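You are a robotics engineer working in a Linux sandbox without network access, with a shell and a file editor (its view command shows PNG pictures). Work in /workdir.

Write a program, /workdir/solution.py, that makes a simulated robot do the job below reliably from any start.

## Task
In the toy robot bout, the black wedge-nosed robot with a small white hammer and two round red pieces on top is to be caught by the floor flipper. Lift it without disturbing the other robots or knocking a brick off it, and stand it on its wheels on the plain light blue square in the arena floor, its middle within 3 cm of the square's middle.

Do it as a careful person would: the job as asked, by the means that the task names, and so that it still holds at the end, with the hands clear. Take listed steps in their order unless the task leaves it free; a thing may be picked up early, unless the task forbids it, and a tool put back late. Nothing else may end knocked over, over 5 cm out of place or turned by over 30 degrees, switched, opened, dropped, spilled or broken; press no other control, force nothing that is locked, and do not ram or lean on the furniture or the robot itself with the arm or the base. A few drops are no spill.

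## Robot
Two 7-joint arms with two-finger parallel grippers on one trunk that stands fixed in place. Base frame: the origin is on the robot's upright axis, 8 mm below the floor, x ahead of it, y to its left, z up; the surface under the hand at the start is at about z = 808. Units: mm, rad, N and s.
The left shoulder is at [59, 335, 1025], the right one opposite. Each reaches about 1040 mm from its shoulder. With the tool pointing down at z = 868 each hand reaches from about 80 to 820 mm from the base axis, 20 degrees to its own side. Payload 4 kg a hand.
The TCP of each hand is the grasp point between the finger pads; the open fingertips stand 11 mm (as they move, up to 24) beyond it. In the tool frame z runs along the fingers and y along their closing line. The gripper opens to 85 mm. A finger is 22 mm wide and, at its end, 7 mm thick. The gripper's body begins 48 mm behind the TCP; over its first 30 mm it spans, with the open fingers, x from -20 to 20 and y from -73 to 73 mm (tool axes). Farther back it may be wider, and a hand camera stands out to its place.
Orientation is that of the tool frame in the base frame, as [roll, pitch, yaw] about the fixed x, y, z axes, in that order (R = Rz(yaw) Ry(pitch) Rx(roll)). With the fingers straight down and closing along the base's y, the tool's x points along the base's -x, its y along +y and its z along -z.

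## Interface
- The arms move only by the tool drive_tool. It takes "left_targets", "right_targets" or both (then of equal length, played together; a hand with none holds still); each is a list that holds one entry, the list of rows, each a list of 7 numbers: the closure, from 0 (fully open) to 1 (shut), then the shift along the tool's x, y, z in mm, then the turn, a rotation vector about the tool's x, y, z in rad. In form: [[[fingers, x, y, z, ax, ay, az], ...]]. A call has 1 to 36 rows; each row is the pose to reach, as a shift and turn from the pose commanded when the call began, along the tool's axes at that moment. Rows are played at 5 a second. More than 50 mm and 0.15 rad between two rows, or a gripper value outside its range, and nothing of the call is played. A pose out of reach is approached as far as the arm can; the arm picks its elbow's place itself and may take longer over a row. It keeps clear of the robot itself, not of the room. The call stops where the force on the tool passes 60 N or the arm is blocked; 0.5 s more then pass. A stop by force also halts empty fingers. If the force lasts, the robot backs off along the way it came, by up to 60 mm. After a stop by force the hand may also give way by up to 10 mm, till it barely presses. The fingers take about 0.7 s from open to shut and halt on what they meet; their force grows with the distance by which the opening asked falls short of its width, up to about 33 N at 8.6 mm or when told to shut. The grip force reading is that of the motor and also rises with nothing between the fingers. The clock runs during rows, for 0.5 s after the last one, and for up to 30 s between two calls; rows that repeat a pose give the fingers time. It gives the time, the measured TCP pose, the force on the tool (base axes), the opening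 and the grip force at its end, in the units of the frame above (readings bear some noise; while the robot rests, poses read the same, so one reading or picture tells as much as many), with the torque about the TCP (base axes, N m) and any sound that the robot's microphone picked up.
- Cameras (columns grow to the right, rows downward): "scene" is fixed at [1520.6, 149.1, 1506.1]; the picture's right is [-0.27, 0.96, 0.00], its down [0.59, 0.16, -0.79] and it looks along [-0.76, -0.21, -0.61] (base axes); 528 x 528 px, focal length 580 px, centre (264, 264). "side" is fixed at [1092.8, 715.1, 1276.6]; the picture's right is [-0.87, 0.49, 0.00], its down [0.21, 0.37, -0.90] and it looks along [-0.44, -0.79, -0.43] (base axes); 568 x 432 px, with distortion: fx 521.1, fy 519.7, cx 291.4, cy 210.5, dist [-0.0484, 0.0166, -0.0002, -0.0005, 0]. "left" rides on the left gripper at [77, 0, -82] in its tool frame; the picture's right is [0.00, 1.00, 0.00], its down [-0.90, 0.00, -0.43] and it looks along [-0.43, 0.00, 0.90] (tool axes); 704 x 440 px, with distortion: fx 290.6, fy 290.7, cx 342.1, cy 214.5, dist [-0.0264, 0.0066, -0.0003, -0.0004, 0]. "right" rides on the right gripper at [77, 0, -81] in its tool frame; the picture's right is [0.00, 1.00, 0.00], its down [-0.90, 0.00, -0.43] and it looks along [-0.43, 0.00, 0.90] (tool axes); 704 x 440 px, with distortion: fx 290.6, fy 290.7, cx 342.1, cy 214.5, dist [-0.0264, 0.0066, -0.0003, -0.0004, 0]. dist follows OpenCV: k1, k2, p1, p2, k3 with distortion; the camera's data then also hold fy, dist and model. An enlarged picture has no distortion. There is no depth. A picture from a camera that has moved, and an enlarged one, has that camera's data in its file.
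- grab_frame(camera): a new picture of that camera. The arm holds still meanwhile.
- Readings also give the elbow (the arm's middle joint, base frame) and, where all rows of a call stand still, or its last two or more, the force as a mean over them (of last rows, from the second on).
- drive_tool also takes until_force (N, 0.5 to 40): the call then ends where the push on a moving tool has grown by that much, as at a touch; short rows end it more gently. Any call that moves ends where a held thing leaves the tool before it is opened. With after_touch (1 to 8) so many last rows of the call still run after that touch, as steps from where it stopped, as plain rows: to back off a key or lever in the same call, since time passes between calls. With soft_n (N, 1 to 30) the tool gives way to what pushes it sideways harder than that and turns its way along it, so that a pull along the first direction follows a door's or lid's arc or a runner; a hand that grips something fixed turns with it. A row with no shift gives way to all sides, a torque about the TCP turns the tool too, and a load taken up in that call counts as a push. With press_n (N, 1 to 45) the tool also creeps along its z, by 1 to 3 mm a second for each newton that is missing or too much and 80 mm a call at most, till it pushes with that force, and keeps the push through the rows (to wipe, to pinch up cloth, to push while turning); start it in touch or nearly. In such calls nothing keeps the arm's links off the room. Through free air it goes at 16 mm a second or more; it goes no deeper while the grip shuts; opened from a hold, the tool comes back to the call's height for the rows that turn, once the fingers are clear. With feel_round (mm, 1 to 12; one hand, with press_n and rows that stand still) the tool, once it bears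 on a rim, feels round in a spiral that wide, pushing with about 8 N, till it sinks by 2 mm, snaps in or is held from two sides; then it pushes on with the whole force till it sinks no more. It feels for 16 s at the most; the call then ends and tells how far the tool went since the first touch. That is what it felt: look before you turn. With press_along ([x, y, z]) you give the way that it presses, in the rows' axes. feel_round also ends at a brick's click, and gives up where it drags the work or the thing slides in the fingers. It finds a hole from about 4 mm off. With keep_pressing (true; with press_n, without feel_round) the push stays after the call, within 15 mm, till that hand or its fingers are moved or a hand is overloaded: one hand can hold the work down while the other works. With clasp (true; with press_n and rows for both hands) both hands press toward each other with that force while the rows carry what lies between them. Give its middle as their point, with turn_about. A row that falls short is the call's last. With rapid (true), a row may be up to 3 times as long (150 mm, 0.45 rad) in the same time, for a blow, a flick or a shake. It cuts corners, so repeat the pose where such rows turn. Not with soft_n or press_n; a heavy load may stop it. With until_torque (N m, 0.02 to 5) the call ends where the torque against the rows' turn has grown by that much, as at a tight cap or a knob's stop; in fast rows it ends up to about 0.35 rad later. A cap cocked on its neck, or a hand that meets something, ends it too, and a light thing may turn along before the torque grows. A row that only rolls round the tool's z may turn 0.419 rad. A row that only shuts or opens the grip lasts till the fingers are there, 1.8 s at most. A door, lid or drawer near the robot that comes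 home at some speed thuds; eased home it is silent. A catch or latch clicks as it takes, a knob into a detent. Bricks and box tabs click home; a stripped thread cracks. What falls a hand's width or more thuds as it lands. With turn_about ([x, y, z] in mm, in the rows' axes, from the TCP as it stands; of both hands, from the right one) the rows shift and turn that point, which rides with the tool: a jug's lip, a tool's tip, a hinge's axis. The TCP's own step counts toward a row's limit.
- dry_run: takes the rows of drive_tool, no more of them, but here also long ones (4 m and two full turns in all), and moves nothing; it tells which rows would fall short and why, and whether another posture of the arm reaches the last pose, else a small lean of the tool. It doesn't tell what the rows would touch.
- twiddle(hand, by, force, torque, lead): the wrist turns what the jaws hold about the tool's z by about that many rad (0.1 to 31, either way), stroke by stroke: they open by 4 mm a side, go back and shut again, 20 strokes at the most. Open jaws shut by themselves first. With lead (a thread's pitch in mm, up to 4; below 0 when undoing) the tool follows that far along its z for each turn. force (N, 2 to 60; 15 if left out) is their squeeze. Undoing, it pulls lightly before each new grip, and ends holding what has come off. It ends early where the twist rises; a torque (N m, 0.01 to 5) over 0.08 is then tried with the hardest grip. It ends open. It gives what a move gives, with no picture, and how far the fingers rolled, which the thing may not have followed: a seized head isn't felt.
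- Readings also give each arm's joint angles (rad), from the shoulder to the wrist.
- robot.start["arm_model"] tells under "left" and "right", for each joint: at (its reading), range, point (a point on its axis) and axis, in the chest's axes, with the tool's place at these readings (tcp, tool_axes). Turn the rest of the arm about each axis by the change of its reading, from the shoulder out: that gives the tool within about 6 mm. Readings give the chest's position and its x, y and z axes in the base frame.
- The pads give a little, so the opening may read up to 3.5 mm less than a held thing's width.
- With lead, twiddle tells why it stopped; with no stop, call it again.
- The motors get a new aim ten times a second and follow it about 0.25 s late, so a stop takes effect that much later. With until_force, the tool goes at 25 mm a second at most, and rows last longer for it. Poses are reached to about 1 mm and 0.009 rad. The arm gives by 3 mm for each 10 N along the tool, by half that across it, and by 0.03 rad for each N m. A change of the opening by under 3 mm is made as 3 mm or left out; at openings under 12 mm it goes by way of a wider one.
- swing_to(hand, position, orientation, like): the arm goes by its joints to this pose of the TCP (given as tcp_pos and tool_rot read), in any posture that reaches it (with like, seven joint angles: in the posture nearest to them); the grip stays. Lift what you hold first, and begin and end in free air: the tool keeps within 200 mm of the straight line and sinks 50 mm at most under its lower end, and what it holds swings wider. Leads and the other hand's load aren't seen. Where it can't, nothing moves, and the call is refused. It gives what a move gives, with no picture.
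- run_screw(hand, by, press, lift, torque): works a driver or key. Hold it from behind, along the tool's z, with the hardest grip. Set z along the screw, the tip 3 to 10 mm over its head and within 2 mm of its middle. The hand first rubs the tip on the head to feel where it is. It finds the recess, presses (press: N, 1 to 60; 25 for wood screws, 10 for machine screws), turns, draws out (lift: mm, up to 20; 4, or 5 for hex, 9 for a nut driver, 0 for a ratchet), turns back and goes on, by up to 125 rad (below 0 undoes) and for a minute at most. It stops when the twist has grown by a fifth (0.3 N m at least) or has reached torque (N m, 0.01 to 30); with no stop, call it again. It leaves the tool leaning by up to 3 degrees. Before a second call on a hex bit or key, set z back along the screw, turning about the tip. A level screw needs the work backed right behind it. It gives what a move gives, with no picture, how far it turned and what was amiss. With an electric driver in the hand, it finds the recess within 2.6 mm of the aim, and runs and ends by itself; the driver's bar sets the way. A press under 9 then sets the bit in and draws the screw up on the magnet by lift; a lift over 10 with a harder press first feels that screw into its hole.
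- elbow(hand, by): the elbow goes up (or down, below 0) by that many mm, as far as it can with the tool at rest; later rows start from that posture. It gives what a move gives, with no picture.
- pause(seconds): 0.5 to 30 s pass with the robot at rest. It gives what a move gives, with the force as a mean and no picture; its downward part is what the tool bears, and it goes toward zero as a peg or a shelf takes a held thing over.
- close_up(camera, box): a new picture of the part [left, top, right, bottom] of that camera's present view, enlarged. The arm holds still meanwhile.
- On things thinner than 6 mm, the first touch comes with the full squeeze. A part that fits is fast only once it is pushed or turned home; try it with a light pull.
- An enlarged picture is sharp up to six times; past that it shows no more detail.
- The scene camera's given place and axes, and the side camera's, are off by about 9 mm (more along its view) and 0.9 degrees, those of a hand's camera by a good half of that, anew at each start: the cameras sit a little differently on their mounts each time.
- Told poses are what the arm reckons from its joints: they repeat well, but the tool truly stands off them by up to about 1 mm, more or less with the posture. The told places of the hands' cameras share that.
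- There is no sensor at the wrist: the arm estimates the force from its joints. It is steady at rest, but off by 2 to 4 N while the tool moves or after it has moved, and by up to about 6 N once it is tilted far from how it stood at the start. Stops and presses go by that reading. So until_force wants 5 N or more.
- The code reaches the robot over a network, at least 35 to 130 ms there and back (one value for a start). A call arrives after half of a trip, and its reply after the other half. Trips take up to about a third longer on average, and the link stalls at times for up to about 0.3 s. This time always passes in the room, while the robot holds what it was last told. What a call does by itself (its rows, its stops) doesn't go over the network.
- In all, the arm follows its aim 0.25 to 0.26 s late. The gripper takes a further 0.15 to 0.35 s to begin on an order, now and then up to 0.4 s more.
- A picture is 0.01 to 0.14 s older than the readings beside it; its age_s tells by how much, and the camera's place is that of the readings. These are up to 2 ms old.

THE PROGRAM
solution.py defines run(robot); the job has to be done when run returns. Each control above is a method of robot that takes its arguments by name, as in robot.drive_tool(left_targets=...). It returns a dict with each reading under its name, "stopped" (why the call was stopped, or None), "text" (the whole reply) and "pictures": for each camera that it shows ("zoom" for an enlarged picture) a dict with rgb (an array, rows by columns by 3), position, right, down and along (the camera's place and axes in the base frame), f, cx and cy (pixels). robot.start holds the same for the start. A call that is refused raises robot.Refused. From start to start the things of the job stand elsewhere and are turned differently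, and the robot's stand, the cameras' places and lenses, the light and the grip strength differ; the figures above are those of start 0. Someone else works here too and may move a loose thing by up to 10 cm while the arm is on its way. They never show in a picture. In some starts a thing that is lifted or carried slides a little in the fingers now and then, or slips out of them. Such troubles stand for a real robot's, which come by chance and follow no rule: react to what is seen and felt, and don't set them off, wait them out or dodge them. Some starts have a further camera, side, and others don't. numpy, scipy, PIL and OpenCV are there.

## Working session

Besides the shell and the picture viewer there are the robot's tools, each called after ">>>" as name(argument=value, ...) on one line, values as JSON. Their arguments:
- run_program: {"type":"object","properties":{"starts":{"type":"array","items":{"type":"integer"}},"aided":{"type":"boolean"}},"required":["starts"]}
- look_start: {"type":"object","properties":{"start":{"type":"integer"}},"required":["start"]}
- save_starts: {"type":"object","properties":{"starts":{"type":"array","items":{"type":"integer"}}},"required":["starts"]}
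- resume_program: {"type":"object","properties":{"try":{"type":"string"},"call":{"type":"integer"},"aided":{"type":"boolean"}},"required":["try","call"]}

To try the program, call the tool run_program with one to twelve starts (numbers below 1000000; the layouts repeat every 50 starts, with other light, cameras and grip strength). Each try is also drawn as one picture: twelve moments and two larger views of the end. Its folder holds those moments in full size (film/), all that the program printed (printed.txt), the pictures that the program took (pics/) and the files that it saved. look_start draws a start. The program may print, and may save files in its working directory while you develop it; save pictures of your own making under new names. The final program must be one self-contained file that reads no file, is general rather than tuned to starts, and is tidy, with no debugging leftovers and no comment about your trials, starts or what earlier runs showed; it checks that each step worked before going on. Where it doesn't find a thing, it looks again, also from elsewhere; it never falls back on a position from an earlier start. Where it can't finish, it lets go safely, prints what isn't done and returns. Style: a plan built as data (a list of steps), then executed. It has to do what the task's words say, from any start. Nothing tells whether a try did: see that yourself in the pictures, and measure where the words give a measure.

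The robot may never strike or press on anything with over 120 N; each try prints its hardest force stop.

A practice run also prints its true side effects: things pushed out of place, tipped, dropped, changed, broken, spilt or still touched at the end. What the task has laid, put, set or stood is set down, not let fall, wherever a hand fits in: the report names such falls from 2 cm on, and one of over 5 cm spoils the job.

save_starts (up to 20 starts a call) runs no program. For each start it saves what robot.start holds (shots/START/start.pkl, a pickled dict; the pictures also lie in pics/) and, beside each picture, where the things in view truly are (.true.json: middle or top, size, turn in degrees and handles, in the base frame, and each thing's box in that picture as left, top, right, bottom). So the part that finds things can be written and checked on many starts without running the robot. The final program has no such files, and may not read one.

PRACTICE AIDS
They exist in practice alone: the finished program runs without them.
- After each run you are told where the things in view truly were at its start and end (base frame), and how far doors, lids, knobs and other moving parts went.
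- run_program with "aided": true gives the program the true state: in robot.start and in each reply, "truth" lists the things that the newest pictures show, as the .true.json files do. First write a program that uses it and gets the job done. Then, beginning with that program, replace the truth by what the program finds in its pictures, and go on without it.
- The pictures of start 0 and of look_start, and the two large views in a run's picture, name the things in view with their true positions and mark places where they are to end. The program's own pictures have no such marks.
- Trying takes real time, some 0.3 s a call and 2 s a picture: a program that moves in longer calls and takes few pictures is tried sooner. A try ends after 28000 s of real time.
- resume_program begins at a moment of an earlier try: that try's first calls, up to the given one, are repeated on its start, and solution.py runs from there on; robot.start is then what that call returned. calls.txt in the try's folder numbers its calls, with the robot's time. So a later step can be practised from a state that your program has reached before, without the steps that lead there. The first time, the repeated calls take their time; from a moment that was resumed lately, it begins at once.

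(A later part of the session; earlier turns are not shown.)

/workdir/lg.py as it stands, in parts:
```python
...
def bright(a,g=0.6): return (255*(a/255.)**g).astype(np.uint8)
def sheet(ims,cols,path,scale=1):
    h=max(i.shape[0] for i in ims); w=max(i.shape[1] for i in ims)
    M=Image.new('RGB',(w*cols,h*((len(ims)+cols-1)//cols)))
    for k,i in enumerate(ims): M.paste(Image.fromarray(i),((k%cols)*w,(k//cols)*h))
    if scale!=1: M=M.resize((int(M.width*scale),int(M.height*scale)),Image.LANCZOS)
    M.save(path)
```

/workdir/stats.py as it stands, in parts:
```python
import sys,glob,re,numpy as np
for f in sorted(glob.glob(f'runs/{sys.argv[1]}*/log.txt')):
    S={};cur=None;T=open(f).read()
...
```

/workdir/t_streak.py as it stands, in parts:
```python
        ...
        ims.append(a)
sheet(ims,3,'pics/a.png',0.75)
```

```bash
cd /workdir && ls runs/020_start30 runs/020_start30/film | tr '\n' ' '; echo; sed -n 40,48p runs/020_start30/calls.txt | cut -c1-160; grep -ic "left the tool" runs/020*/calls.txt | tr '\n' ' '; cat > ends.py <<'E'
import sys,glob; from lg import *
ims=[]
for d in sorted(glob.glob(f'runs/{sys.argv[1]}*')):
    f=sorted(p for p in glob.glob(d+'/pics/*left.png')+glob.glob(d+'/pics/*left.jpg'))[-1]
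    a=bright(np.array(Image.open(f).convert('RGB')))[50:310,215:475].copy(); cv2.putText(a,d[9:],(5,20),0,.6,(0,0,255),2); ims.append(a)
sheet(ims,5,'pics/a.png')
E
ls runs/020_start30/pics | tail -6; python ends.py 020
```

```text
runs/020_start30: calls.txt film film.png pics printed.txt solution.py  runs/020_start30/film: 00_0s.png 01_17s.png 02_29s.png 03_50s.png 04_61s.png 05_77s.png 06_88s.png 07_106s.png 08_121s.png 09_145s.png 10_166s.png 11_189s.png 
40 68.0 s drive_tool
41 69.1 s pause
42 69.2 s grab_frame
43 71.7 s drive_tool
44 72.8 s pause
45 72.9 s grab_frame
46 74.2 s drive_tool
47 75.3 s pause
48 77.2 s drive_tool
runs/020_start30/calls.txt:0 runs/020_start31/calls.txt:0 runs/020_start32/calls.txt:0 runs/020_start33/calls.txt:0 runs/020_start34/calls.txt:0 runs/020_start35/calls.txt:0 runs/020_start36/calls.txt:0 runs/020_start37/calls.txt:0 runs/020_start38/calls.txt:0 runs/020_start39/calls.txt:0 141_left.json
141_left.png
150_left.json
150_left.png
151_zoom.json
151_zoom.png
```

View /workdir/pics/a.png

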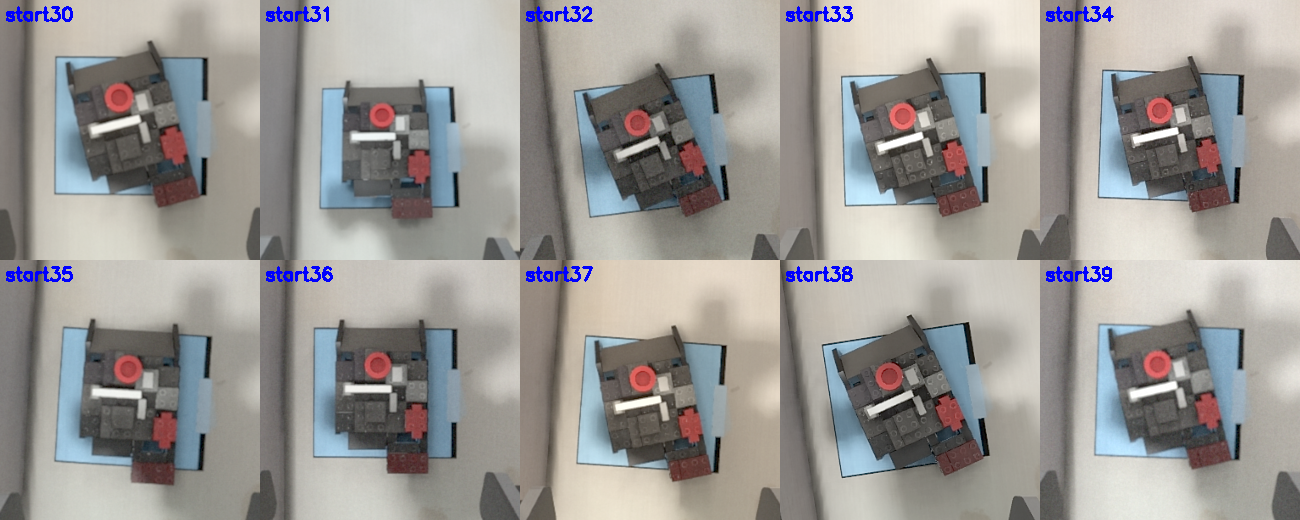

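>>> run_program(starts=[40,41,42,43,44,45,46,47,48,49])

```text
start 40: the program ran to its end; ended at 166 s after 106 calls; force stops 0; side effects: none; picture: runs/021_start40/film.png
truly, at the start (base frame, mm): black wedge toy robot middle [927.0, -225.0, 817.0], turned -84.0 degrees; blue floor flipper square top [936.0, 291.0, 795.0], turned -85.0 degrees; yellow armour brick middle [610.0, 96.0, 836.0], turned -15.0 degrees; thin black rod middle [638.0, 216.0, 797.0], turned -85.0 degrees; grey flywheel middle [653.0, 84.0, 839.0], turned to 0.0 degrees (shut 0.0, open 360.0); red spinner toy robot rear wheels middle [614.0, 95.0, 806.0], turned to 0.0 degrees (shut 0.0, open 360.0); red spinner toy robot middle [644.0, 87.0, 816.0], turned -15.0 degrees; red spinner toy robot front wheels middle [657.0, 83.0, 806.0], turned to 0.0 degrees (shut 0.0, open 360.0); blue armour brick middle [627.0, -475.0, 836.0], turned 15.0 degrees; white flipper toy robot rear wheels middle [631.0, -474.0, 806.0], turned to -0.0 degrees (shut 0.0, open 360.0); blue armour brick middle [623.0, -102.0, 836.0], turned 30.0 degrees; grey scoop of the green robot middle [673.0, -73.0, 819.0], turned to -0.0 degrees (shut 0.0, open 70.0); white flipper toy robot middle [667.0, -465.0, 814.0], turned 15.0 degrees; green flipper toy robot middle [659.0, -81.0, 814.0], turned 30.0 degrees
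truly, at the end (base frame, mm): black wedge toy robot middle [936.0, 291.0, 817.0], turned 21.0 degrees; blue floor flipper square top [936.0, 291.0, 795.0], turned -85.0 degrees; blue armour brick middle [627.0, -475.0, 836.0], turned 15.0 degrees; white flipper toy robot middle [667.0, -465.0, 814.0], turned 15.0 degrees; grey scoop of the white robot middle [683.0, -461.0, 819.0], turned to -0.0 degrees (shut 0.0, open 70.0); sponge middle [803.0, -425.0, 811.0]; trophy cup middle [649.0, -799.0, 847.0], turned -95.0 degrees; thin black rod middle [638.0, 216.0, 797.0], turned -85.0 degrees; dial middle [910.0, -496.0, 843.0], turned to 0.0 degrees (shut 0.0, open 355.0)
truly, parts that move: grey flywheel turns from 0 (shut) to 360 (open) degrees: 0 at the start, 0 to 0 on the way, 0 at the end; red spinner toy robot rear wheels turns from 0 (shut) to 360 (open) degrees: 0 at the start, 0 to 0 on the way, 0 at the end; red spinner toy robot front wheels turns from 0 (shut) to 360 (open) degrees: 0 at the start, 0 to 0 on the way, 0 at the end; white flipper toy robot rear wheels turns from 0 (shut) to 360 (open) degrees: -0 at the start, -0 to -0 on the way, -0 at the end; grey scoop of the green robot turns from 0 (shut) to 70 (open) degrees: -0 at the start, -0 to -0 on the way, -0 at the end; grey scoop of the white robot turns from 0 (shut) to 70 (open) degrees: -0 at the start, -0 to -0 on the way, -0 at the end; dial turns from 0 (shut) to 355 (open) degrees: 0 at the start, 0 to 0 on the way, 0 at the end; green flipper toy robot front wheels turns from 0 (shut) to 360 (open) degrees: -0 at the start, -0 to -0 on the way, -0 at the end
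The wedge robot stands 1 mm from the square's middle.

start 41: the program ran to its end; ended at 162 s after 111 calls; force stops 0; side effects: none; picture: runs/021_start41/film.png
truly, at the start (base frame, mm): black wedge toy robot middle [854.0, -84.0, 822.0], turned -86.0 degrees; blue floor flipper square top [916.0, 434.0, 800.0], turned -87.0 degrees; yellow armour brick middle [584.0, 250.0, 842.0], turned -17.0 degrees; grey flywheel middle [626.0, 237.0, 845.0], turned to 0.0 degrees (shut 0.0, open 360.0); red spinner toy robot rear wheels middle [588.0, 249.0, 812.0], turned to 0.0 degrees (shut 0.0, open 360.0); red spinner toy robot middle [618.0, 240.0, 822.0], turned -17.0 degrees; red spinner toy robot front wheels middle [630.0, 236.0, 812.0], turned to 0.0 degrees (shut 0.0, open 360.0); thin black rod middle [616.0, 369.0, 802.0], turned -87.0 degrees; blue armour brick middle [590.0, 52.0, 842.0], turned 28.0 degrees; blue armour brick middle [582.0, -321.0, 842.0], turned 13.0 degrees; grey scoop of the green robot middle [641.0, 79.0, 825.0], turned to -0.0 degrees (shut 0.0, open 70.0); green flipper toy robot middle [626.0, 71.0, 820.0], turned 28.0 degrees; green flipper toy robot rear wheels middle [594.0, 54.0, 812.0], turned to -0.0 degrees (shut 0.0, open 360.0); green flipper toy robot front wheels middle [633.0, 75.0, 812.0], turned to -0.0 degrees (shut 0.0, open 360.0); white flipper toy robot rear wheels middle [586.0, -320.0, 812.0], turned to -0.0 degrees (shut 0.0, open 360.0); white flipper toy robot middle [622.0, -312.0, 820.0], turned 13.0 degrees
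truly, at the end (base frame, mm): black wedge toy robot middle [914.0, 434.0, 822.0], turned 3.0 degrees; blue floor flipper square top [916.0, 434.0, 800.0], turned -87.0 degrees; trophy cup middle [593.0, -646.0, 853.0], turned -97.0 degrees; blue armour brick middle [582.0, -321.0, 842.0], turned 13.0 degrees; thin black rod middle [616.0, 369.0, 802.0], turned -87.0 degrees; white flipper toy robot rear wheels middle [586.0, -320.0, 812.0], turned to -0.0 degrees (shut 0.0, open 360.0); white flipper toy robot middle [622.0, -312.0, 820.0], turned 13.0 degrees; grey scoop of the white robot middle [638.0, -308.0, 825.0], turned to -0.0 degrees (shut 0.0, open 70.0); white flipper toy robot front wheels middle [629.0, -311.0, 812.0], turned to -0.0 degrees (shut 0.0, open 360.0); yellow armour brick middle [584.0, 250.0, 842.0], turned -17.0 degrees; red score dial middle [617.0, -772.0, 817.0], turned to 0.0 degrees (shut 0.0, open 200.0); grey flywheel middle [626.0, 237.0, 845.0], turned to 0.0 degrees (shut 0.0, open 360.0); red spinner toy robot rear wheels middle [588.0, 249.0, 812.0], turned to 0.0 degrees (shut 0.0, open 360.0); red spinner toy robot middle [618.0, 240.0, 822.0], turned -17.0 degrees; red spinner toy robot front wheels middle [630.0, 236.0, 812.0], turned to 0.0 degrees (shut 0.0, open 360.0); sponge middle [759.0, -277.0, 817.0]
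truly, parts that move: grey flywheel turns from 0 (shut) to 360 (open) degrees: 0 at the start, 0 to 0 on the way, 0 at the end; red spinner toy robot rear wheels turns from 0 (shut) to 360 (open) degrees: 0 at the start, 0 to 0 on the way, 0 at the end; red spinner toy robot front wheels turns from 0 (shut) to 360 (open) degrees: 0 at the start, 0 to 0 on the way, 0 at the end; grey scoop of the green robot turns from 0 (shut) to 70 (open) degrees: -0 at the start, -0 to -0 on the way, -0 at the end; green flipper toy robot rear wheels turns from 0 (shut) to 360 (open) degrees: -0 at the start, -0 to -0 on the way, -0 at the end; green flipper toy robot front wheels turns from 0 (shut) to 360 (open) degrees: -0 at the start, -0 to -0 on the way, -0 at the end; white flipper toy robot rear wheels turns from 0 (shut) to 360 (open) degrees: -0 at the start, -0 to -0 on the way, -0 at the end; grey scoop of the white robot turns from 0 (shut) to 70 (open) degrees: -0 at the start, -0 to -0 on the way, -0 at the end
The wedge robot stands 2 mm from the square's middle.

start 42: the program ran to its end; ended at 161 s after 105 calls; force stops 0; side effects: none; picture: runs/021_start42/film.png
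truly, at the start (base frame, mm): black wedge toy robot middle [851.0, -237.0, 822.0], turned -95.0 degrees; blue floor flipper square top [971.0, 225.0, 800.0], turned -96.0 degrees; blue armour brick middle [590.0, -102.0, 842.0], turned 19.0 degrees; yellow armour brick middle [615.0, 94.0, 842.0], turned -26.0 degrees; green flipper toy robot rear wheels middle [594.0, -101.0, 811.0], turned to -0.0 degrees (shut 0.0, open 360.0); green flipper toy robot middle [629.0, -89.0, 819.0], turned 19.0 degrees; grey flywheel middle [654.0, 75.0, 844.0], turned to 0.0 degrees (shut 0.0, open 360.0); red spinner toy robot rear wheels middle [618.0, 93.0, 811.0], turned to 0.0 degrees (shut 0.0, open 360.0); thin black rod middle [665.0, 207.0, 802.0], turned -96.0 degrees; blue armour brick middle [524.0, -470.0, 842.0], turned 4.0 degrees; grey scoop of the green robot middle [645.0, -83.0, 824.0], turned to -0.0 degrees (shut 0.0, open 70.0); red spinner toy robot middle [646.0, 79.0, 821.0], turned -26.0 degrees; green flipper toy robot front wheels middle [635.0, -86.0, 811.0], turned to -0.0 degrees (shut 0.0, open 360.0); white flipper toy robot middle [565.0, -467.0, 819.0], turned 4.0 degrees; grey scoop of the white robot middle [582.0, -466.0, 824.0], turned to -0.0 degrees (shut 0.0, open 70.0); white flipper toy robot rear wheels middle [528.0, -469.0, 811.0], turned to -0.0 degrees (shut 0.0, open 360.0)
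truly, at the end (base frame, mm): black wedge toy robot middle [971.0, 226.0, 822.0], turned -6.0 degrees; blue floor flipper square top [971.0, 225.0, 800.0], turned -96.0 degrees; blue armour brick middle [524.0, -470.0, 842.0], turned 4.0 degrees; grey scoop of the white robot middle [582.0, -466.0, 824.0], turned to -0.0 degrees (shut 0.0, open 70.0); white flipper toy robot middle [565.0, -467.0, 819.0], turned 4.0 degrees; white flipper toy robot front wheels middle [572.0, -466.0, 811.0], turned to -0.0 degrees (shut 0.0, open 360.0); sponge middle [706.0, -453.0, 816.0]; kitchen timer middle [798.0, -543.0, 817.0], turned -86.0 degrees; trophy cup middle [485.0, -792.0, 852.0], turned -106.0 degrees; bout bell middle [794.0, -674.0, 826.0], turned -96.0 degrees; thin black rod middle [665.0, 207.0, 802.0], turned -96.0 degrees
truly, parts that move: green flipper toy robot rear wheels turns from 0 (shut) to 360 (open) degrees: -0 at the start, -0 to -0 on the way, -0 at the end; grey flywheel turns from 0 (shut) to 360 (open) degrees: 0 at the start, 0 to 0 on the way, 0 at the end; red spinner toy robot rear wheels turns from 0 (shut) to 360 (open) degrees: 0 at the start, 0 to 0 on the way, 0 at the end; grey scoop of the green robot turns from 0 (shut) to 70 (open) degrees: -0 at the start, -0 to -0 on the way, -0 at the end; green flipper toy robot front wheels turns from 0 (shut) to 360 (open) degrees: -0 at the start, -0 to -0 on the way, -0 at the end; grey scoop of the white robot turns from 0 (shut) to 70 (open) degrees: -0 at the start, -0 to -0 on the way, -0 at the end; white flipper toy robot rear wheels turns from 0 (shut) to 360 (open) degrees: -0 at the start, -0 to -0 on the way, -0 at the end; white flipper toy robot front wheels turns from 0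 (shut) to 360 (open) degrees: -0 at the start, -0 to -0 on the way, -0 at the end
The wedge robot stands 1 mm from the square's middle.

start 43: the program ran to its end; ended at 164 s after 108 calls; force stops 0; side effects: none; picture: runs/021_start43/film.png
truly, at the start (base frame, mm): black wedge toy robot middle [931.0, -273.0, 821.0], turned -86.0 degrees; blue floor flipper square top [942.0, 269.0, 799.0], turned -87.0 degrees; yellow armour brick middle [609.0, 86.0, 840.0], turned -17.0 degrees; blue armour brick middle [614.0, -112.0, 840.0], turned 28.0 degrees; red spinner toy robot rear wheels middle [613.0, 85.0, 810.0], turned to 0.0 degrees (shut 0.0, open 360.0); grey flywheel middle [651.0, 73.0, 843.0], turned to 0.0 degrees (shut 0.0, open 360.0); green flipper toy robot rear wheels middle [618.0, -110.0, 810.0], turned to -0.0 degrees (shut 0.0, open 360.0); red spinner toy robot middle [642.0, 75.0, 820.0], turned -17.0 degrees; green flipper toy robot middle [651.0, -93.0, 818.0], turned 28.0 degrees; thin black rod middle [642.0, 205.0, 801.0], turned -87.0 degrees; grey scoop of the green robot middle [666.0, -85.0, 823.0], turned to -0.0 degrees (shut 0.0, open 70.0); red spinner toy robot front wheels middle [655.0, 72.0, 810.0], turned to 0.0 degrees (shut 0.0, open 360.0); green flipper toy robot front wheels middle [657.0, -90.0, 810.0], turned to -0.0 degrees (shut 0.0, open 360.0); blue armour brick middle [604.0, -485.0, 840.0], turned 13.0 degrees; white flipper toy robot rear wheels middle [608.0, -485.0, 810.0], turned to -0.0 degrees (shut 0.0, open 360.0); white flipper toy robot middle [644.0, -476.0, 818.0], turned 13.0 degrees
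truly, at the end (base frame, mm): black wedge toy robot middle [942.0, 268.0, 821.0], turned 18.0 degrees; blue floor flipper square top [942.0, 269.0, 799.0], turned -87.0 degrees; blue armour brick middle [604.0, -485.0, 840.0], turned 13.0 degrees; white flipper toy robot middle [644.0, -476.0, 818.0], turned 13.0 degrees; grey scoop of the white robot middle [661.0, -473.0, 823.0], turned to -0.0 degrees (shut 0.0, open 70.0); sponge middle [782.0, -442.0, 815.0]; trophy cup middle [614.0, -810.0, 851.0], turned -97.0 degrees; dial middle [886.0, -517.0, 847.0], turned to 0.0 degrees (shut 0.0, open 355.0); thin black rod middle [642.0, 205.0, 801.0], turned -87.0 degrees; kitchen timer middle [886.0, -517.0, 816.0], turned -77.0 degrees
truly, parts that move: red spinner toy robot rear wheels turns from 0 (shut) to 360 (open) degrees: 0 at the start, 0 to 0 on the way, 0 at the end; grey flywheel turns from 0 (shut) to 360 (open) degrees: 0 at the start, 0 to 0 on the way, 0 at the end; green flipper toy robot rear wheels turns from 0 (shut) to 360 (open) degrees: -0 at the start, -0 to -0 on the way, -0 at the end; grey scoop of the green robot turns from 0 (shut) to 70 (open) degrees: -0 at the start, -0 to -0 on the way, -0 at the end; red spinner toy robot front wheels turns from 0 (shut) to 360 (open) degrees: 0 at the start, 0 to 0 on the way, 0 at the end; green flipper toy robot front wheels turns from 0 (shut) to 360 (open) degrees: -0 at the start, -0 to -0 on the way, -0 at the end; white flipper toy robot rear wheels turns from 0 (shut) to 360 (open) degrees: -0 at the start, -0 to -0 on the way, -0 at the end; grey scoop of the white robot turns from 0 (shut) to 70 (open) degrees: -0 at the start, -0 to -0 on the way, -0 at the end
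The wedge robot stands 1 mm from the square's middle.

start 44: the program ran to its end; ended at 169 s after 105 calls; force stops 0; side effects: none; picture: runs/021_start44/film.png
truly, at the start (base frame, mm): black wedge toy robot middle [887.0, -152.0, 819.0], turned -86.0 degrees; blue floor flipper square top [923.0, 390.0, 797.0], turned -87.0 degrees; yellow armour brick middle [592.0, 204.0, 839.0], turned -17.0 degrees; grey flywheel middle [635.0, 191.0, 841.0], turned to 0.0 degrees (shut 0.0, open 360.0); red spinner toy robot rear wheels middle [596.0, 203.0, 808.0], turned to 0.0 degrees (shut 0.0, open 360.0); red spinner toy robot middle [626.0, 194.0, 818.0], turned -17.0 degrees; red spinner toy robot front wheels middle [638.0, 190.0, 808.0], turned to 0.0 degrees (shut 0.0, open 360.0); blue armour brick middle [600.0, 6.0, 839.0], turned 28.0 degrees; blue armour brick middle [594.0, -367.0, 839.0], turned 13.0 degrees; thin black rod middle [624.0, 323.0, 799.0], turned -87.0 degrees; green flipper toy robot rear wheels middle [603.0, 8.0, 808.0], turned to -0.0 degrees (shut 0.0, open 360.0); white flipper toy robot middle [634.0, -358.0, 816.0], turned 13.0 degrees; white flipper toy robot rear wheels middle [598.0, -366.0, 808.0], turned to -0.0 degrees (shut 0.0, open 360.0); grey scoop of the white robot middle [650.0, -354.0, 821.0], turned to -0.0 degrees (shut 0.0, open 70.0); green flipper toy robot middle [636.0, 26.0, 816.0], turned 28.0 degrees; white flipper toy robot front wheels middle [641.0, -356.0, 808.0], turned to -0.0 degrees (shut 0.0, open 360.0)
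truly, at the end (base frame, mm): black wedge toy robot middle [923.0, 390.0, 819.0], turned 18.0 degrees; blue floor flipper square top [923.0, 390.0, 797.0], turned -87.0 degrees; blue armour brick middle [594.0, -367.0, 839.0], turned 13.0 degrees; trophy cup middle [607.0, -692.0, 850.0], turned -97.0 degrees; white flipper toy robot rear wheels middle [598.0, -366.0, 808.0], turned to -0.0 degrees (shut 0.0, open 360.0); white flipper toy robot middle [634.0, -358.0, 816.0], turned 13.0 degrees; grey scoop of the white robot middle [650.0, -354.0, 821.0], turned to -0.0 degrees (shut 0.0, open 70.0); white flipper toy robot front wheels middle [641.0, -356.0, 808.0], turned to -0.0 degrees (shut 0.0, open 360.0); thin black rod middle [624.0, 323.0, 799.0], turned -87.0 degrees; yellow armour brick middle [592.0, 204.0, 839.0], turned -17.0 degrees; sponge middle [771.0, -322.0, 813.0]; red score dial middle [632.0, -818.0, 814.0], turned to 0.0 degrees (shut 0.0, open 200.0); bell plunger middle [893.0, -525.0, 858.0], slid to -0.0 (shut 0.0, open 6.0); grey flywheel middle [635.0, 191.0, 841.0], turned to 0.0 degrees (shut 0.0, open 360.0); red spinner toy robot rear wheels middle [596.0, 203.0, 808.0], turned to 0.0 degrees (shut 0.0, open 360.0); dial middle [876.0, -396.0, 845.0], turned to 0.0 degrees (shut 0.0, open 355.0)
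truly, parts that move: grey flywheel turns from 0 (shut) to 360 (open) degrees: 0 at the start, 0 to 0 on the way, 0 at the end; red spinner toy robot rear wheels turns from 0 (shut) to 360 (open) degrees: 0 at the start, 0 to 0 on the way, 0 at the end; red spinner toy robot front wheels turns from 0 (shut) to 360 (open) degrees: 0 at the start, 0 to 0 on the way, 0 at the end; green flipper toy robot rear wheels turns from 0 (shut) to 360 (open) degrees: -0 at the start, -0 to -0 on the way, -0 at the end; white flipper toy robot rear wheels turns from 0 (shut) to 360 (open) degrees: -0 at the start, -0 to -0 on the way, -0 at the end; grey scoop of the white robot turns from 0 (shut) to 70 (open) degrees: -0 at the start, -0 to -0 on the way, -0 at the end; white flipper toy robot front wheels turns from 0 (shut) to 360 (open) degrees: -0 at the start, -0 to -0 on the way, -0 at the end; grey scoop of the green robot turns from 0 (shut) to 70 (open) degrees: -0 at the start, -0 to -0 on the way, -0 at the end
The wedge robot stands 1 mm from the square's middle.

start 45: the program ran to its end; ended at 161 s after 106 calls; force stops 0; side effects: none; picture: runs/021_start45/film.png
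truly, at the start (base frame, mm): black wedge toy robot middle [906.0, -210.0, 826.0], turned -94.0 degrees; blue floor flipper square top [951.0, 252.0, 804.0], turned -95.0 degrees; blue armour brick middle [578.0, -85.0, 846.0], turned 20.0 degrees; green flipper toy robot rear wheels middle [582.0, -83.0, 816.0], turned to -0.0 degrees (shut 0.0, open 360.0); green flipper toy robot middle [616.0, -70.0, 824.0], turned 20.0 degrees; grey scoop of the green robot middle [632.0, -64.0, 829.0], turned to -0.0 degrees (shut 0.0, open 70.0); green flipper toy robot front wheels middle [623.0, -68.0, 816.0], turned to -0.0 degrees (shut 0.0, open 360.0); yellow armour brick middle [597.0, 112.0, 846.0], turned -25.0 degrees; red spinner toy robot rear wheels middle [601.0, 111.0, 816.0], turned to 0.0 degrees (shut 0.0, open 360.0); grey flywheel middle [638.0, 94.0, 849.0], turned to 0.0 degrees (shut 0.0, open 360.0); red spinner toy robot middle [629.0, 98.0, 826.0], turned -25.0 degrees; blue armour brick middle [521.0, -454.0, 846.0], turned 5.0 degrees; thin black rod middle [645.0, 226.0, 806.0], turned -95.0 degrees; red spinner toy robot front wheels middle [641.0, 93.0, 816.0], turned to 0.0 degrees (shut 0.0, open 360.0); white flipper toy robot rear wheels middle [525.0, -453.0, 816.0], turned to -0.0 degrees (shut 0.0, open 360.0); white flipper toy robot middle [562.0, -450.0, 824.0], turned 5.0 degrees
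truly, at the end (base frame, mm): black wedge toy robot middle [950.0, 251.0, 826.0], turned 11.0 degrees; blue floor flipper square top [951.0, 252.0, 804.0], turned -95.0 degrees; blue armour brick middle [521.0, -454.0, 846.0], turned 5.0 degrees; grey scoop of the white robot middle [579.0, -448.0, 829.0], turned to -0.0 degrees (shut 0.0, open 70.0); white flipper toy robot middle [562.0, -450.0, 824.0], turned 5.0 degrees; white flipper toy robot front wheels middle [569.0, -449.0, 816.0], turned to -0.0 degrees (shut 0.0, open 360.0); sponge middle [703.0, -433.0, 821.0]; trophy cup middle [490.0, -777.0, 857.0], turned -105.0 degrees; kitchen timer middle [796.0, -520.0, 822.0], turned -85.0 degrees; bout bell middle [796.0, -651.0, 830.0], turned -95.0 degrees; thin black rod middle [645.0, 226.0, 806.0], turned -95.0 degrees
truly, parts that move: green flipper toy robot rear wheels turns from 0 (shut) to 360 (open) degrees: -0 at the start, -0 to -0 on the way, -0 at the end; grey scoop of the green robot turns from 0 (shut) to 70 (open) degrees: -0 at the start, -0 to -0 on the way, -0 at the end; green flipper toy robot front wheels turns from 0 (shut) to 360 (open) degrees: -0 at the start, -0 to -0 on the way, -0 at the end; red spinner toy robot rear wheels turns from 0 (shut) to 360 (open) degrees: 0 at the start, 0 to 0 on the way, 0 at the end; grey flywheel turns from 0 (shut) to 360 (open) degrees: 0 at the start, 0 to 0 on the way, 0 at the end; red spinner toy robot front wheels turns from 0 (shut) to 360 (open) degrees: 0 at the start, 0 to 0 on the way, 0 at the end; white flipper toy robot rear wheels turns from 0 (shut) to 360 (open) degrees: -0 at the start, -0 to -0 on the way, -0 at the end; grey scoop of the white robot turns from 0 (shut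) to 70 (open) degrees: -0 at the start, -0 to -0 on the way, -0 at the end
The wedge robot stands 1 mm from the square's middle.

start 46: the program ran to its end; ended at 230 s after 160 calls; force stops 0; side effects: none; picture: runs/021_start46/film.png
truly, at the start (base frame, mm): black wedge toy robot middle [832.0, -180.0, 827.0], turned -88.0 degrees; blue floor flipper square top [904.0, 361.0, 805.0], turned -89.0 degrees; yellow armour brick middle [566.0, 187.0, 846.0], turned -19.0 degrees; grey flywheel middle [608.0, 173.0, 849.0], turned to 0.0 degrees (shut 0.0, open 360.0); red spinner toy robot rear wheels middle [570.0, 186.0, 816.0], turned to 0.0 degrees (shut 0.0, open 360.0); red spinner toy robot middle [600.0, 176.0, 826.0], turned -19.0 degrees; blue armour brick middle [548.0, -384.0, 846.0], turned 11.0 degrees; red spinner toy robot front wheels middle [612.0, 171.0, 816.0], turned to 0.0 degrees (shut 0.0, open 360.0); trophy cup middle [549.0, -709.0, 857.0], turned -99.0 degrees; thin black rod middle [602.0, 305.0, 807.0], turned -89.0 degrees; white flipper toy robot rear wheels middle [551.0, -383.0, 816.0], turned to -0.0 degrees (shut 0.0, open 360.0); blue armour brick middle [567.0, -11.0, 846.0], turned 26.0 degrees; white flipper toy robot middle [588.0, -376.0, 824.0], turned 11.0 degrees; green flipper toy robot middle [603.0, 7.0, 824.0], turned 26.0 degrees; green flipper toy robot rear wheels middle [570.0, -9.0, 816.0], turned to -0.0 degrees (shut 0.0, open 360.0); grey scoop of the white robot middle [604.0, -373.0, 829.0], turned to -0.0 degrees (shut 0.0, open 70.0)
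truly, at the end (base frame, mm): black wedge toy robot middle [904.0, 361.0, 827.0], turned 2.0 degrees; blue floor flipper square top [904.0, 361.0, 805.0], turned -89.0 degrees; blue armour brick middle [548.0, -384.0, 846.0], turned 11.0 degrees; white flipper toy robot middle [588.0, -376.0, 824.0], turned 11.0 degrees; white flipper toy robot rear wheels middle [551.0, -383.0, 816.0], turned to -0.0 degrees (shut 0.0, open 360.0); grey scoop of the white robot middle [604.0, -373.0, 829.0], turned to -0.0 degrees (shut 0.0, open 70.0); trophy cup middle [549.0, -709.0, 857.0], turned -99.0 degrees; white flipper toy robot front wheels middle [595.0, -375.0, 816.0], turned to -0.0 degrees (shut 0.0, open 360.0); thin black rod middle [602.0, 305.0, 807.0], turned -89.0 degrees; sponge middle [726.0, -345.0, 821.0]; bell plunger middle [841.0, -553.0, 865.0], slid to -0.0 (shut 0.0, open 6.0); dial middle [828.0, -423.0, 852.0], turned to 0.0 degrees (shut 0.0, open 355.0); bout bell middle [841.0, -553.0, 831.0], turned -89.0 degrees; kitchen timer middle [828.0, -423.0, 822.0], turned -79.0 degrees; yellow armour brick middle [566.0, 187.0, 846.0], turned -19.0 degrees; red score dial middle [570.0, -836.0, 822.0], turned to 0.0 degrees (shut 0.0, open 200.0)
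truly, parts that move: grey flywheel turns from 0 (shut) to 360 (open) degrees: 0 at the start, 0 to 0 on the way, 0 at the end; red spinner toy robot rear wheels turns from 0 (shut) to 360 (open) degrees: 0 at the start, 0 to 0 on the way, 0 at the end; red spinner toy robot front wheels turns from 0 (shut) to 360 (open) degrees: 0 at the start, 0 to 0 on the way, 0 at the end; white flipper toy robot rear wheels turns from 0 (shut) to 360 (open) degrees: -0 at the start, -0 to -0 on the way, -0 at the end; green flipper toy robot rear wheels turns from 0 (shut) to 360 (open) degrees: -0 at the start, -0 to -0 on the way, -0 at the end; grey scoop of the white robot turns from 0 (shut) to 70 (open) degrees: -0 at the start, -0 to -0 on the way, -0 at the end; white flipper toy robot front wheels turns from 0 (shut) to 360 (open) degrees: -0 at the start, -0 to -0 on the way, -0 at the end; bell plunger slides from 0 (shut) to 6 (open) mm: -0 at the start, -0 to -0 on the way, -0 at the end
Could not lift the toy: letting go and looking again.
Could not carry the toy: letting go and looking again.
The wedge robot stands 1 mm from the square's middle.

start 47: the program ran to its end; ended at 161 s after 102 calls; force stops 0; side effects: none; picture: runs/021_start47/film.png
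truly, at the start (base frame, mm): black wedge toy robot middle [905.0, -197.0, 829.0], turned -89.0 degrees; blue floor flipper square top [928.0, 312.0, 807.0], turned -90.0 degrees; yellow armour brick middle [586.0, 147.0, 849.0], turned -20.0 degrees; grey flywheel middle [628.0, 132.0, 851.0], turned to 0.0 degrees (shut 0.0, open 360.0); red spinner toy robot rear wheels middle [590.0, 146.0, 818.0], turned to 0.0 degrees (shut 0.0, open 360.0); red spinner toy robot middle [619.0, 135.0, 828.0], turned -20.0 degrees; thin black rod middle [625.0, 264.0, 809.0], turned -90.0 degrees; red spinner toy robot front wheels middle [631.0, 130.0, 818.0], turned to 0.0 degrees (shut 0.0, open 360.0); blue armour brick middle [581.0, -51.0, 849.0], turned 25.0 degrees; green flipper toy robot rear wheels middle [585.0, -49.0, 818.0], turned to -0.0 degrees (shut 0.0, open 360.0); blue armour brick middle [552.0, -423.0, 849.0], turned 10.0 degrees; green flipper toy robot middle [619.0, -34.0, 826.0], turned 25.0 degrees; grey scoop of the green robot middle [634.0, -27.0, 831.0], turned to -0.0 degrees (shut 0.0, open 70.0); white flipper toy robot middle [592.0, -416.0, 826.0], turned 10.0 degrees; grey scoop of the white robot middle [609.0, -414.0, 831.0], turned to -0.0 degrees (shut 0.0, open 70.0); green flipper toy robot front wheels middle [625.0, -31.0, 818.0], turned to -0.0 degrees (shut 0.0, open 360.0)
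truly, at the end (base frame, mm): black wedge toy robot middle [928.0, 313.0, 829.0], turned 15.0 degrees; blue floor flipper square top [928.0, 312.0, 807.0], turned -90.0 degrees; blue armour brick middle [552.0, -423.0, 849.0], turned 10.0 degrees; white flipper toy robot middle [592.0, -416.0, 826.0], turned 10.0 degrees; grey scoop of the white robot middle [609.0, -414.0, 831.0], turned to -0.0 degrees (shut 0.0, open 70.0); white flipper toy robot rear wheels middle [556.0, -423.0, 818.0], turned to -0.0 degrees (shut 0.0, open 360.0); white flipper toy robot front wheels middle [599.0, -415.0, 818.0], turned to -0.0 degrees (shut 0.0, open 360.0); trophy cup middle [545.0, -748.0, 859.0], turned -100.0 degrees; sponge middle [732.0, -389.0, 823.0]; bell plunger middle [841.0, -600.0, 868.0], slid to -0.0 (shut 0.0, open 6.0); thin black rod middle [625.0, 264.0, 809.0], turned -90.0 degrees; bout bell middle [841.0, -600.0, 833.0], turned -90.0 degrees; red score dial middle [562.0, -875.0, 824.0], turned to 0.0 degrees (shut 0.0, open 200.0); yellow armour brick middle [586.0, 147.0, 849.0], turned -20.0 degrees
truly, parts that move: grey flywheel turns from 0 (shut) to 360 (open) degrees: 0 at the start, 0 to 0 on the way, 0 at the end; red spinner toy robot rear wheels turns from 0 (shut) to 360 (open) degrees: 0 at the start, 0 to 0 on the way, 0 at the end; red spinner toy robot front wheels turns from 0 (shut) to 360 (open) degrees: 0 at the start, 0 to 0 on the way, 0 at the end; green flipper toy robot rear wheels turns from 0 (shut) to 360 (open) degrees: -0 at the start, -0 to -0 on the way, -0 at the end; grey scoop of the green robot turns from 0 (shut) to 70 (open) degrees: -0 at the start, -0 to -0 on the way, -0 at the end; grey scoop of the white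 robot turns from 0 (shut) to 70 (open) degrees: -0 at the start, -0 to -0 on the way, -0 at the end; green flipper toy robot front wheels turns from 0 (shut) to 360 (open) degrees: -0 at the start, -0 to -0 on the way, -0 at the end; white flipper toy robot rear wheels turns from 0 (shut) to 360 (open) degrees: -0 at the start, -0 to -0 on the way, -0 at the end
Could not carry the toy: letting go and looking again.
The wedge robot stands 2 mm from the square's middle.

start 48: the program ran to its end; ended at 163 s after 108 calls; force stops 0; side effects: none; picture: runs/021_start48/film.png
truly, at the start (base frame, mm): black wedge toy robot middle [854.0, -303.0, 830.0], turned -96.0 degrees; blue floor flipper square top [986.0, 210.0, 808.0], turned -97.0 degrees; blue armour brick middle [600.0, -111.0, 849.0], turned 18.0 degrees; green flipper toy robot rear wheels middle [604.0, -109.0, 819.0], turned to -0.0 degrees (shut 0.0, open 360.0); yellow armour brick middle [628.0, 85.0, 849.0], turned -27.0 degrees; green flipper toy robot middle [639.0, -98.0, 827.0], turned 18.0 degrees; grey scoop of the green robot middle [655.0, -93.0, 832.0], turned to -0.0 degrees (shut 0.0, open 70.0); blue armour brick middle [528.0, -477.0, 849.0], turned 3.0 degrees; green flipper toy robot front wheels middle [645.0, -96.0, 819.0], turned to -0.0 degrees (shut 0.0, open 360.0); red spinner toy robot rear wheels middle [631.0, 84.0, 819.0], turned to 0.0 degrees (shut 0.0, open 360.0); grey flywheel middle [667.0, 66.0, 852.0], turned to 0.0 degrees (shut 0.0, open 360.0); white flipper toy robot middle [569.0, -475.0, 827.0], turned 3.0 degrees; white flipper toy robot rear wheels middle [532.0, -477.0, 819.0], turned to -0.0 degrees (shut 0.0, open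 360.0); red spinner toy robot middle [659.0, 70.0, 829.0], turned -27.0 degrees; grey scoop of the white robot middle [586.0, -474.0, 832.0], turned to -0.0 degrees (shut 0.0, open 70.0); white flipper toy robot front wheels middle [576.0, -475.0, 819.0], turned to -0.0 degrees (shut 0.0, open 360.0)
truly, at the end (base frame, mm): black wedge toy robot middle [986.0, 210.0, 830.0], turned -7.0 degrees; blue floor flipper square top [986.0, 210.0, 808.0], turned -97.0 degrees; blue armour brick middle [528.0, -477.0, 849.0], turned 3.0 degrees; grey scoop of the white robot middle [586.0, -474.0, 832.0], turned to -0.0 degrees (shut 0.0, open 70.0); white flipper toy robot middle [569.0, -475.0, 827.0], turned 3.0 degrees; sponge middle [710.0, -464.0, 824.0]; dial middle [800.0, -555.0, 856.0], turned to 0.0 degrees (shut 0.0, open 355.0); kitchen timer middle [800.0, -555.0, 825.0], turned -87.0 degrees; bell plunger middle [795.0, -685.0, 868.0], slid to -0.0 (shut 0.0, open 6.0); trophy cup middle [484.0, -799.0, 860.0], turned -107.0 degrees; bout bell middle [795.0, -685.0, 834.0], turned -97.0 degrees; thin black rod middle [680.0, 197.0, 810.0], turned -97.0 degrees
truly, parts that move: green flipper toy robot rear wheels turns from 0 (shut) to 360 (open) degrees: -0 at the start, -0 to -0 on the way, -0 at the end; grey scoop of the green robot turns from 0 (shut) to 70 (open) degrees: -0 at the start, -0 to -0 on the way, -0 at the end; green flipper toy robot front wheels turns from 0 (shut) to 360 (open) degrees: -0 at the start, -0 to -0 on the way, -0 at the end; red spinner toy robot rear wheels turns from 0 (shut) to 360 (open) degrees: 0 at the start, 0 to 0 on the way, 0 at the end; grey flywheel turns from 0 (shut) to 360 (open) degrees: 0 at the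 start, 0 to 0 on the way, 0 at the end; white flipper toy robot rear wheels turns from 0 (shut) to 360 (open) degrees: -0 at the start, -0 to -0 on the way, -0 at the end; grey scoop of the white robot turns from 0 (shut) to 70 (open) degrees: -0 at the start, -0 to -0 on the way, -0 at the end; white flipper toy robot front wheels turns from 0 (shut) to 360 (open) degrees: -0 at the start, -0 to -0 on the way, -0 at the end
The wedge robot stands 1 mm from the square's middle.

start 49: the program ran to its end; ended at 167 s after 112 calls; force stops 0; side effects: none; picture: runs/021_start49/film.png
truly, at the start (base frame, mm): black wedge toy robot middle [890.0, -251.0, 826.0], turned -89.0 degrees; blue floor flipper square top [909.0, 269.0, 804.0], turned -90.0 degrees; blue armour brick middle [564.0, -96.0, 845.0], turned 25.0 degrees; green flipper toy robot rear wheels middle [567.0, -94.0, 815.0], turned to -0.0 degrees (shut 0.0, open 360.0); blue armour brick middle [536.0, -468.0, 845.0], turned 10.0 degrees; yellow armour brick middle [568.0, 102.0, 845.0], turned -20.0 degrees; green flipper toy robot middle [601.0, -78.0, 823.0], turned 25.0 degrees; grey scoop of the green robot middle [616.0, -71.0, 828.0], turned to -0.0 degrees (shut 0.0, open 70.0); green flipper toy robot front wheels middle [607.0, -75.0, 815.0], turned to -0.0 degrees (shut 0.0, open 360.0); white flipper toy robot middle [576.0, -461.0, 823.0], turned 10.0 degrees; grey scoop of the white robot middle [593.0, -458.0, 828.0], turned to -0.0 degrees (shut 0.0, open 70.0); grey flywheel middle [609.0, 87.0, 848.0], turned to 0.0 degrees (shut 0.0, open 360.0); white flipper toy robot rear wheels middle [540.0, -467.0, 815.0], turned to -0.0 degrees (shut 0.0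, open 360.0); white flipper toy robot front wheels middle [583.0, -460.0, 815.0], turned to -0.0 degrees (shut 0.0, open 360.0); red spinner toy robot rear wheels middle [572.0, 101.0, 815.0], turned to 0.0 degrees (shut 0.0, open 360.0); red spinner toy robot middle [601.0, 90.0, 825.0], turned -20.0 degrees
truly, at the end (base frame, mm): black wedge toy robot middle [909.0, 268.0, 826.0], turned 15.0 degrees; blue floor flipper square top [909.0, 269.0, 804.0], turned -90.0 degrees; blue armour brick middle [536.0, -468.0, 845.0], turned 10.0 degrees; grey scoop of the white robot middle [593.0, -458.0, 828.0], turned to -0.0 degrees (shut 0.0, open 70.0); white flipper toy robot middle [576.0, -461.0, 823.0], turned 10.0 degrees; white flipper toy robot rear wheels middle [540.0, -467.0, 815.0], turned to -0.0 degrees (shut 0.0, open 360.0); white flipper toy robot front wheels middle [583.0, -460.0, 815.0], turned to -0.0 degrees (shut 0.0, open 360.0); sponge middle [715.0, -433.0, 820.0]; trophy cup middle [530.0, -793.0, 856.0], turned -100.0 degrees; bout bell middle [825.0, -643.0, 830.0], turned -90.0 degrees; thin black rod middle [606.0, 220.0, 806.0], turned -90.0 degrees
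truly, parts that move: green flipper toy robot rear wheels turns from 0 (shut) to 360 (open) degrees: -0 at the start, -0 to -0 on the way, -0 at the end; grey scoop of the green robot turns from 0 (shut) to 70 (open) degrees: -0 at the start, -0 to -0 on the way, -0 at the end; green flipper toy robot front wheels turns from 0 (shut) to 360 (open) degrees: -0 at the start, -0 to -0 on the way, -0 at the end; grey scoop of the white robot turns from 0 (shut) to 70 (open) degrees: -0 at the start, -0 to -0 on the way, -0 at the end; grey flywheel turns from 0 (shut) to 360 (open) degrees: 0 at the start, 0 to 0 on the way, 0 at the end; white flipper toy robot rear wheels turns from 0 (shut) to 360 (open) degrees: -0 at the start, -0 to -0 on the way, -0 at the end; white flipper toy robot front wheels turns from 0 (shut) to 360 (open) degrees: -0 at the start, -0 to -0 on the way, -0 at the end; red spinner toy robot rear wheels turns from 0 (shut) to 360 (open) degrees: 0 at the start, 0 to 0 on the way, 0 at the end
The wedge robot stands 1 mm from the square's middle.
```

```bash
cd /workdir && md5sum solution.py final.py && python ends.py 021 && ls runs | tail -25 && echo ---- && cat runs/021_start47/printed.txt && echo ---- && wc -l solution.py
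```

```text
496e1130d3a8bdd9d721c53d40f2930f  solution.py
496e1130d3a8bdd9d721c53d40f2930f  final.py
018_start29
018_start4519
018_start77775
019_start119
019_start123
020_start30
020_start31
020_start32
020_start33
020_start34
020_start35
020_start36
020_start37
020_start38
020_start39
021_start40
021_start41
021_start42
021_start43
021_start44
021_start45
021_start46
021_start47
021_start48
021_start49
----
Could not carry the toy: letting go and looking again.
The wedge robot stands 2 mm from the square's middle.
----
861 solution.py
```

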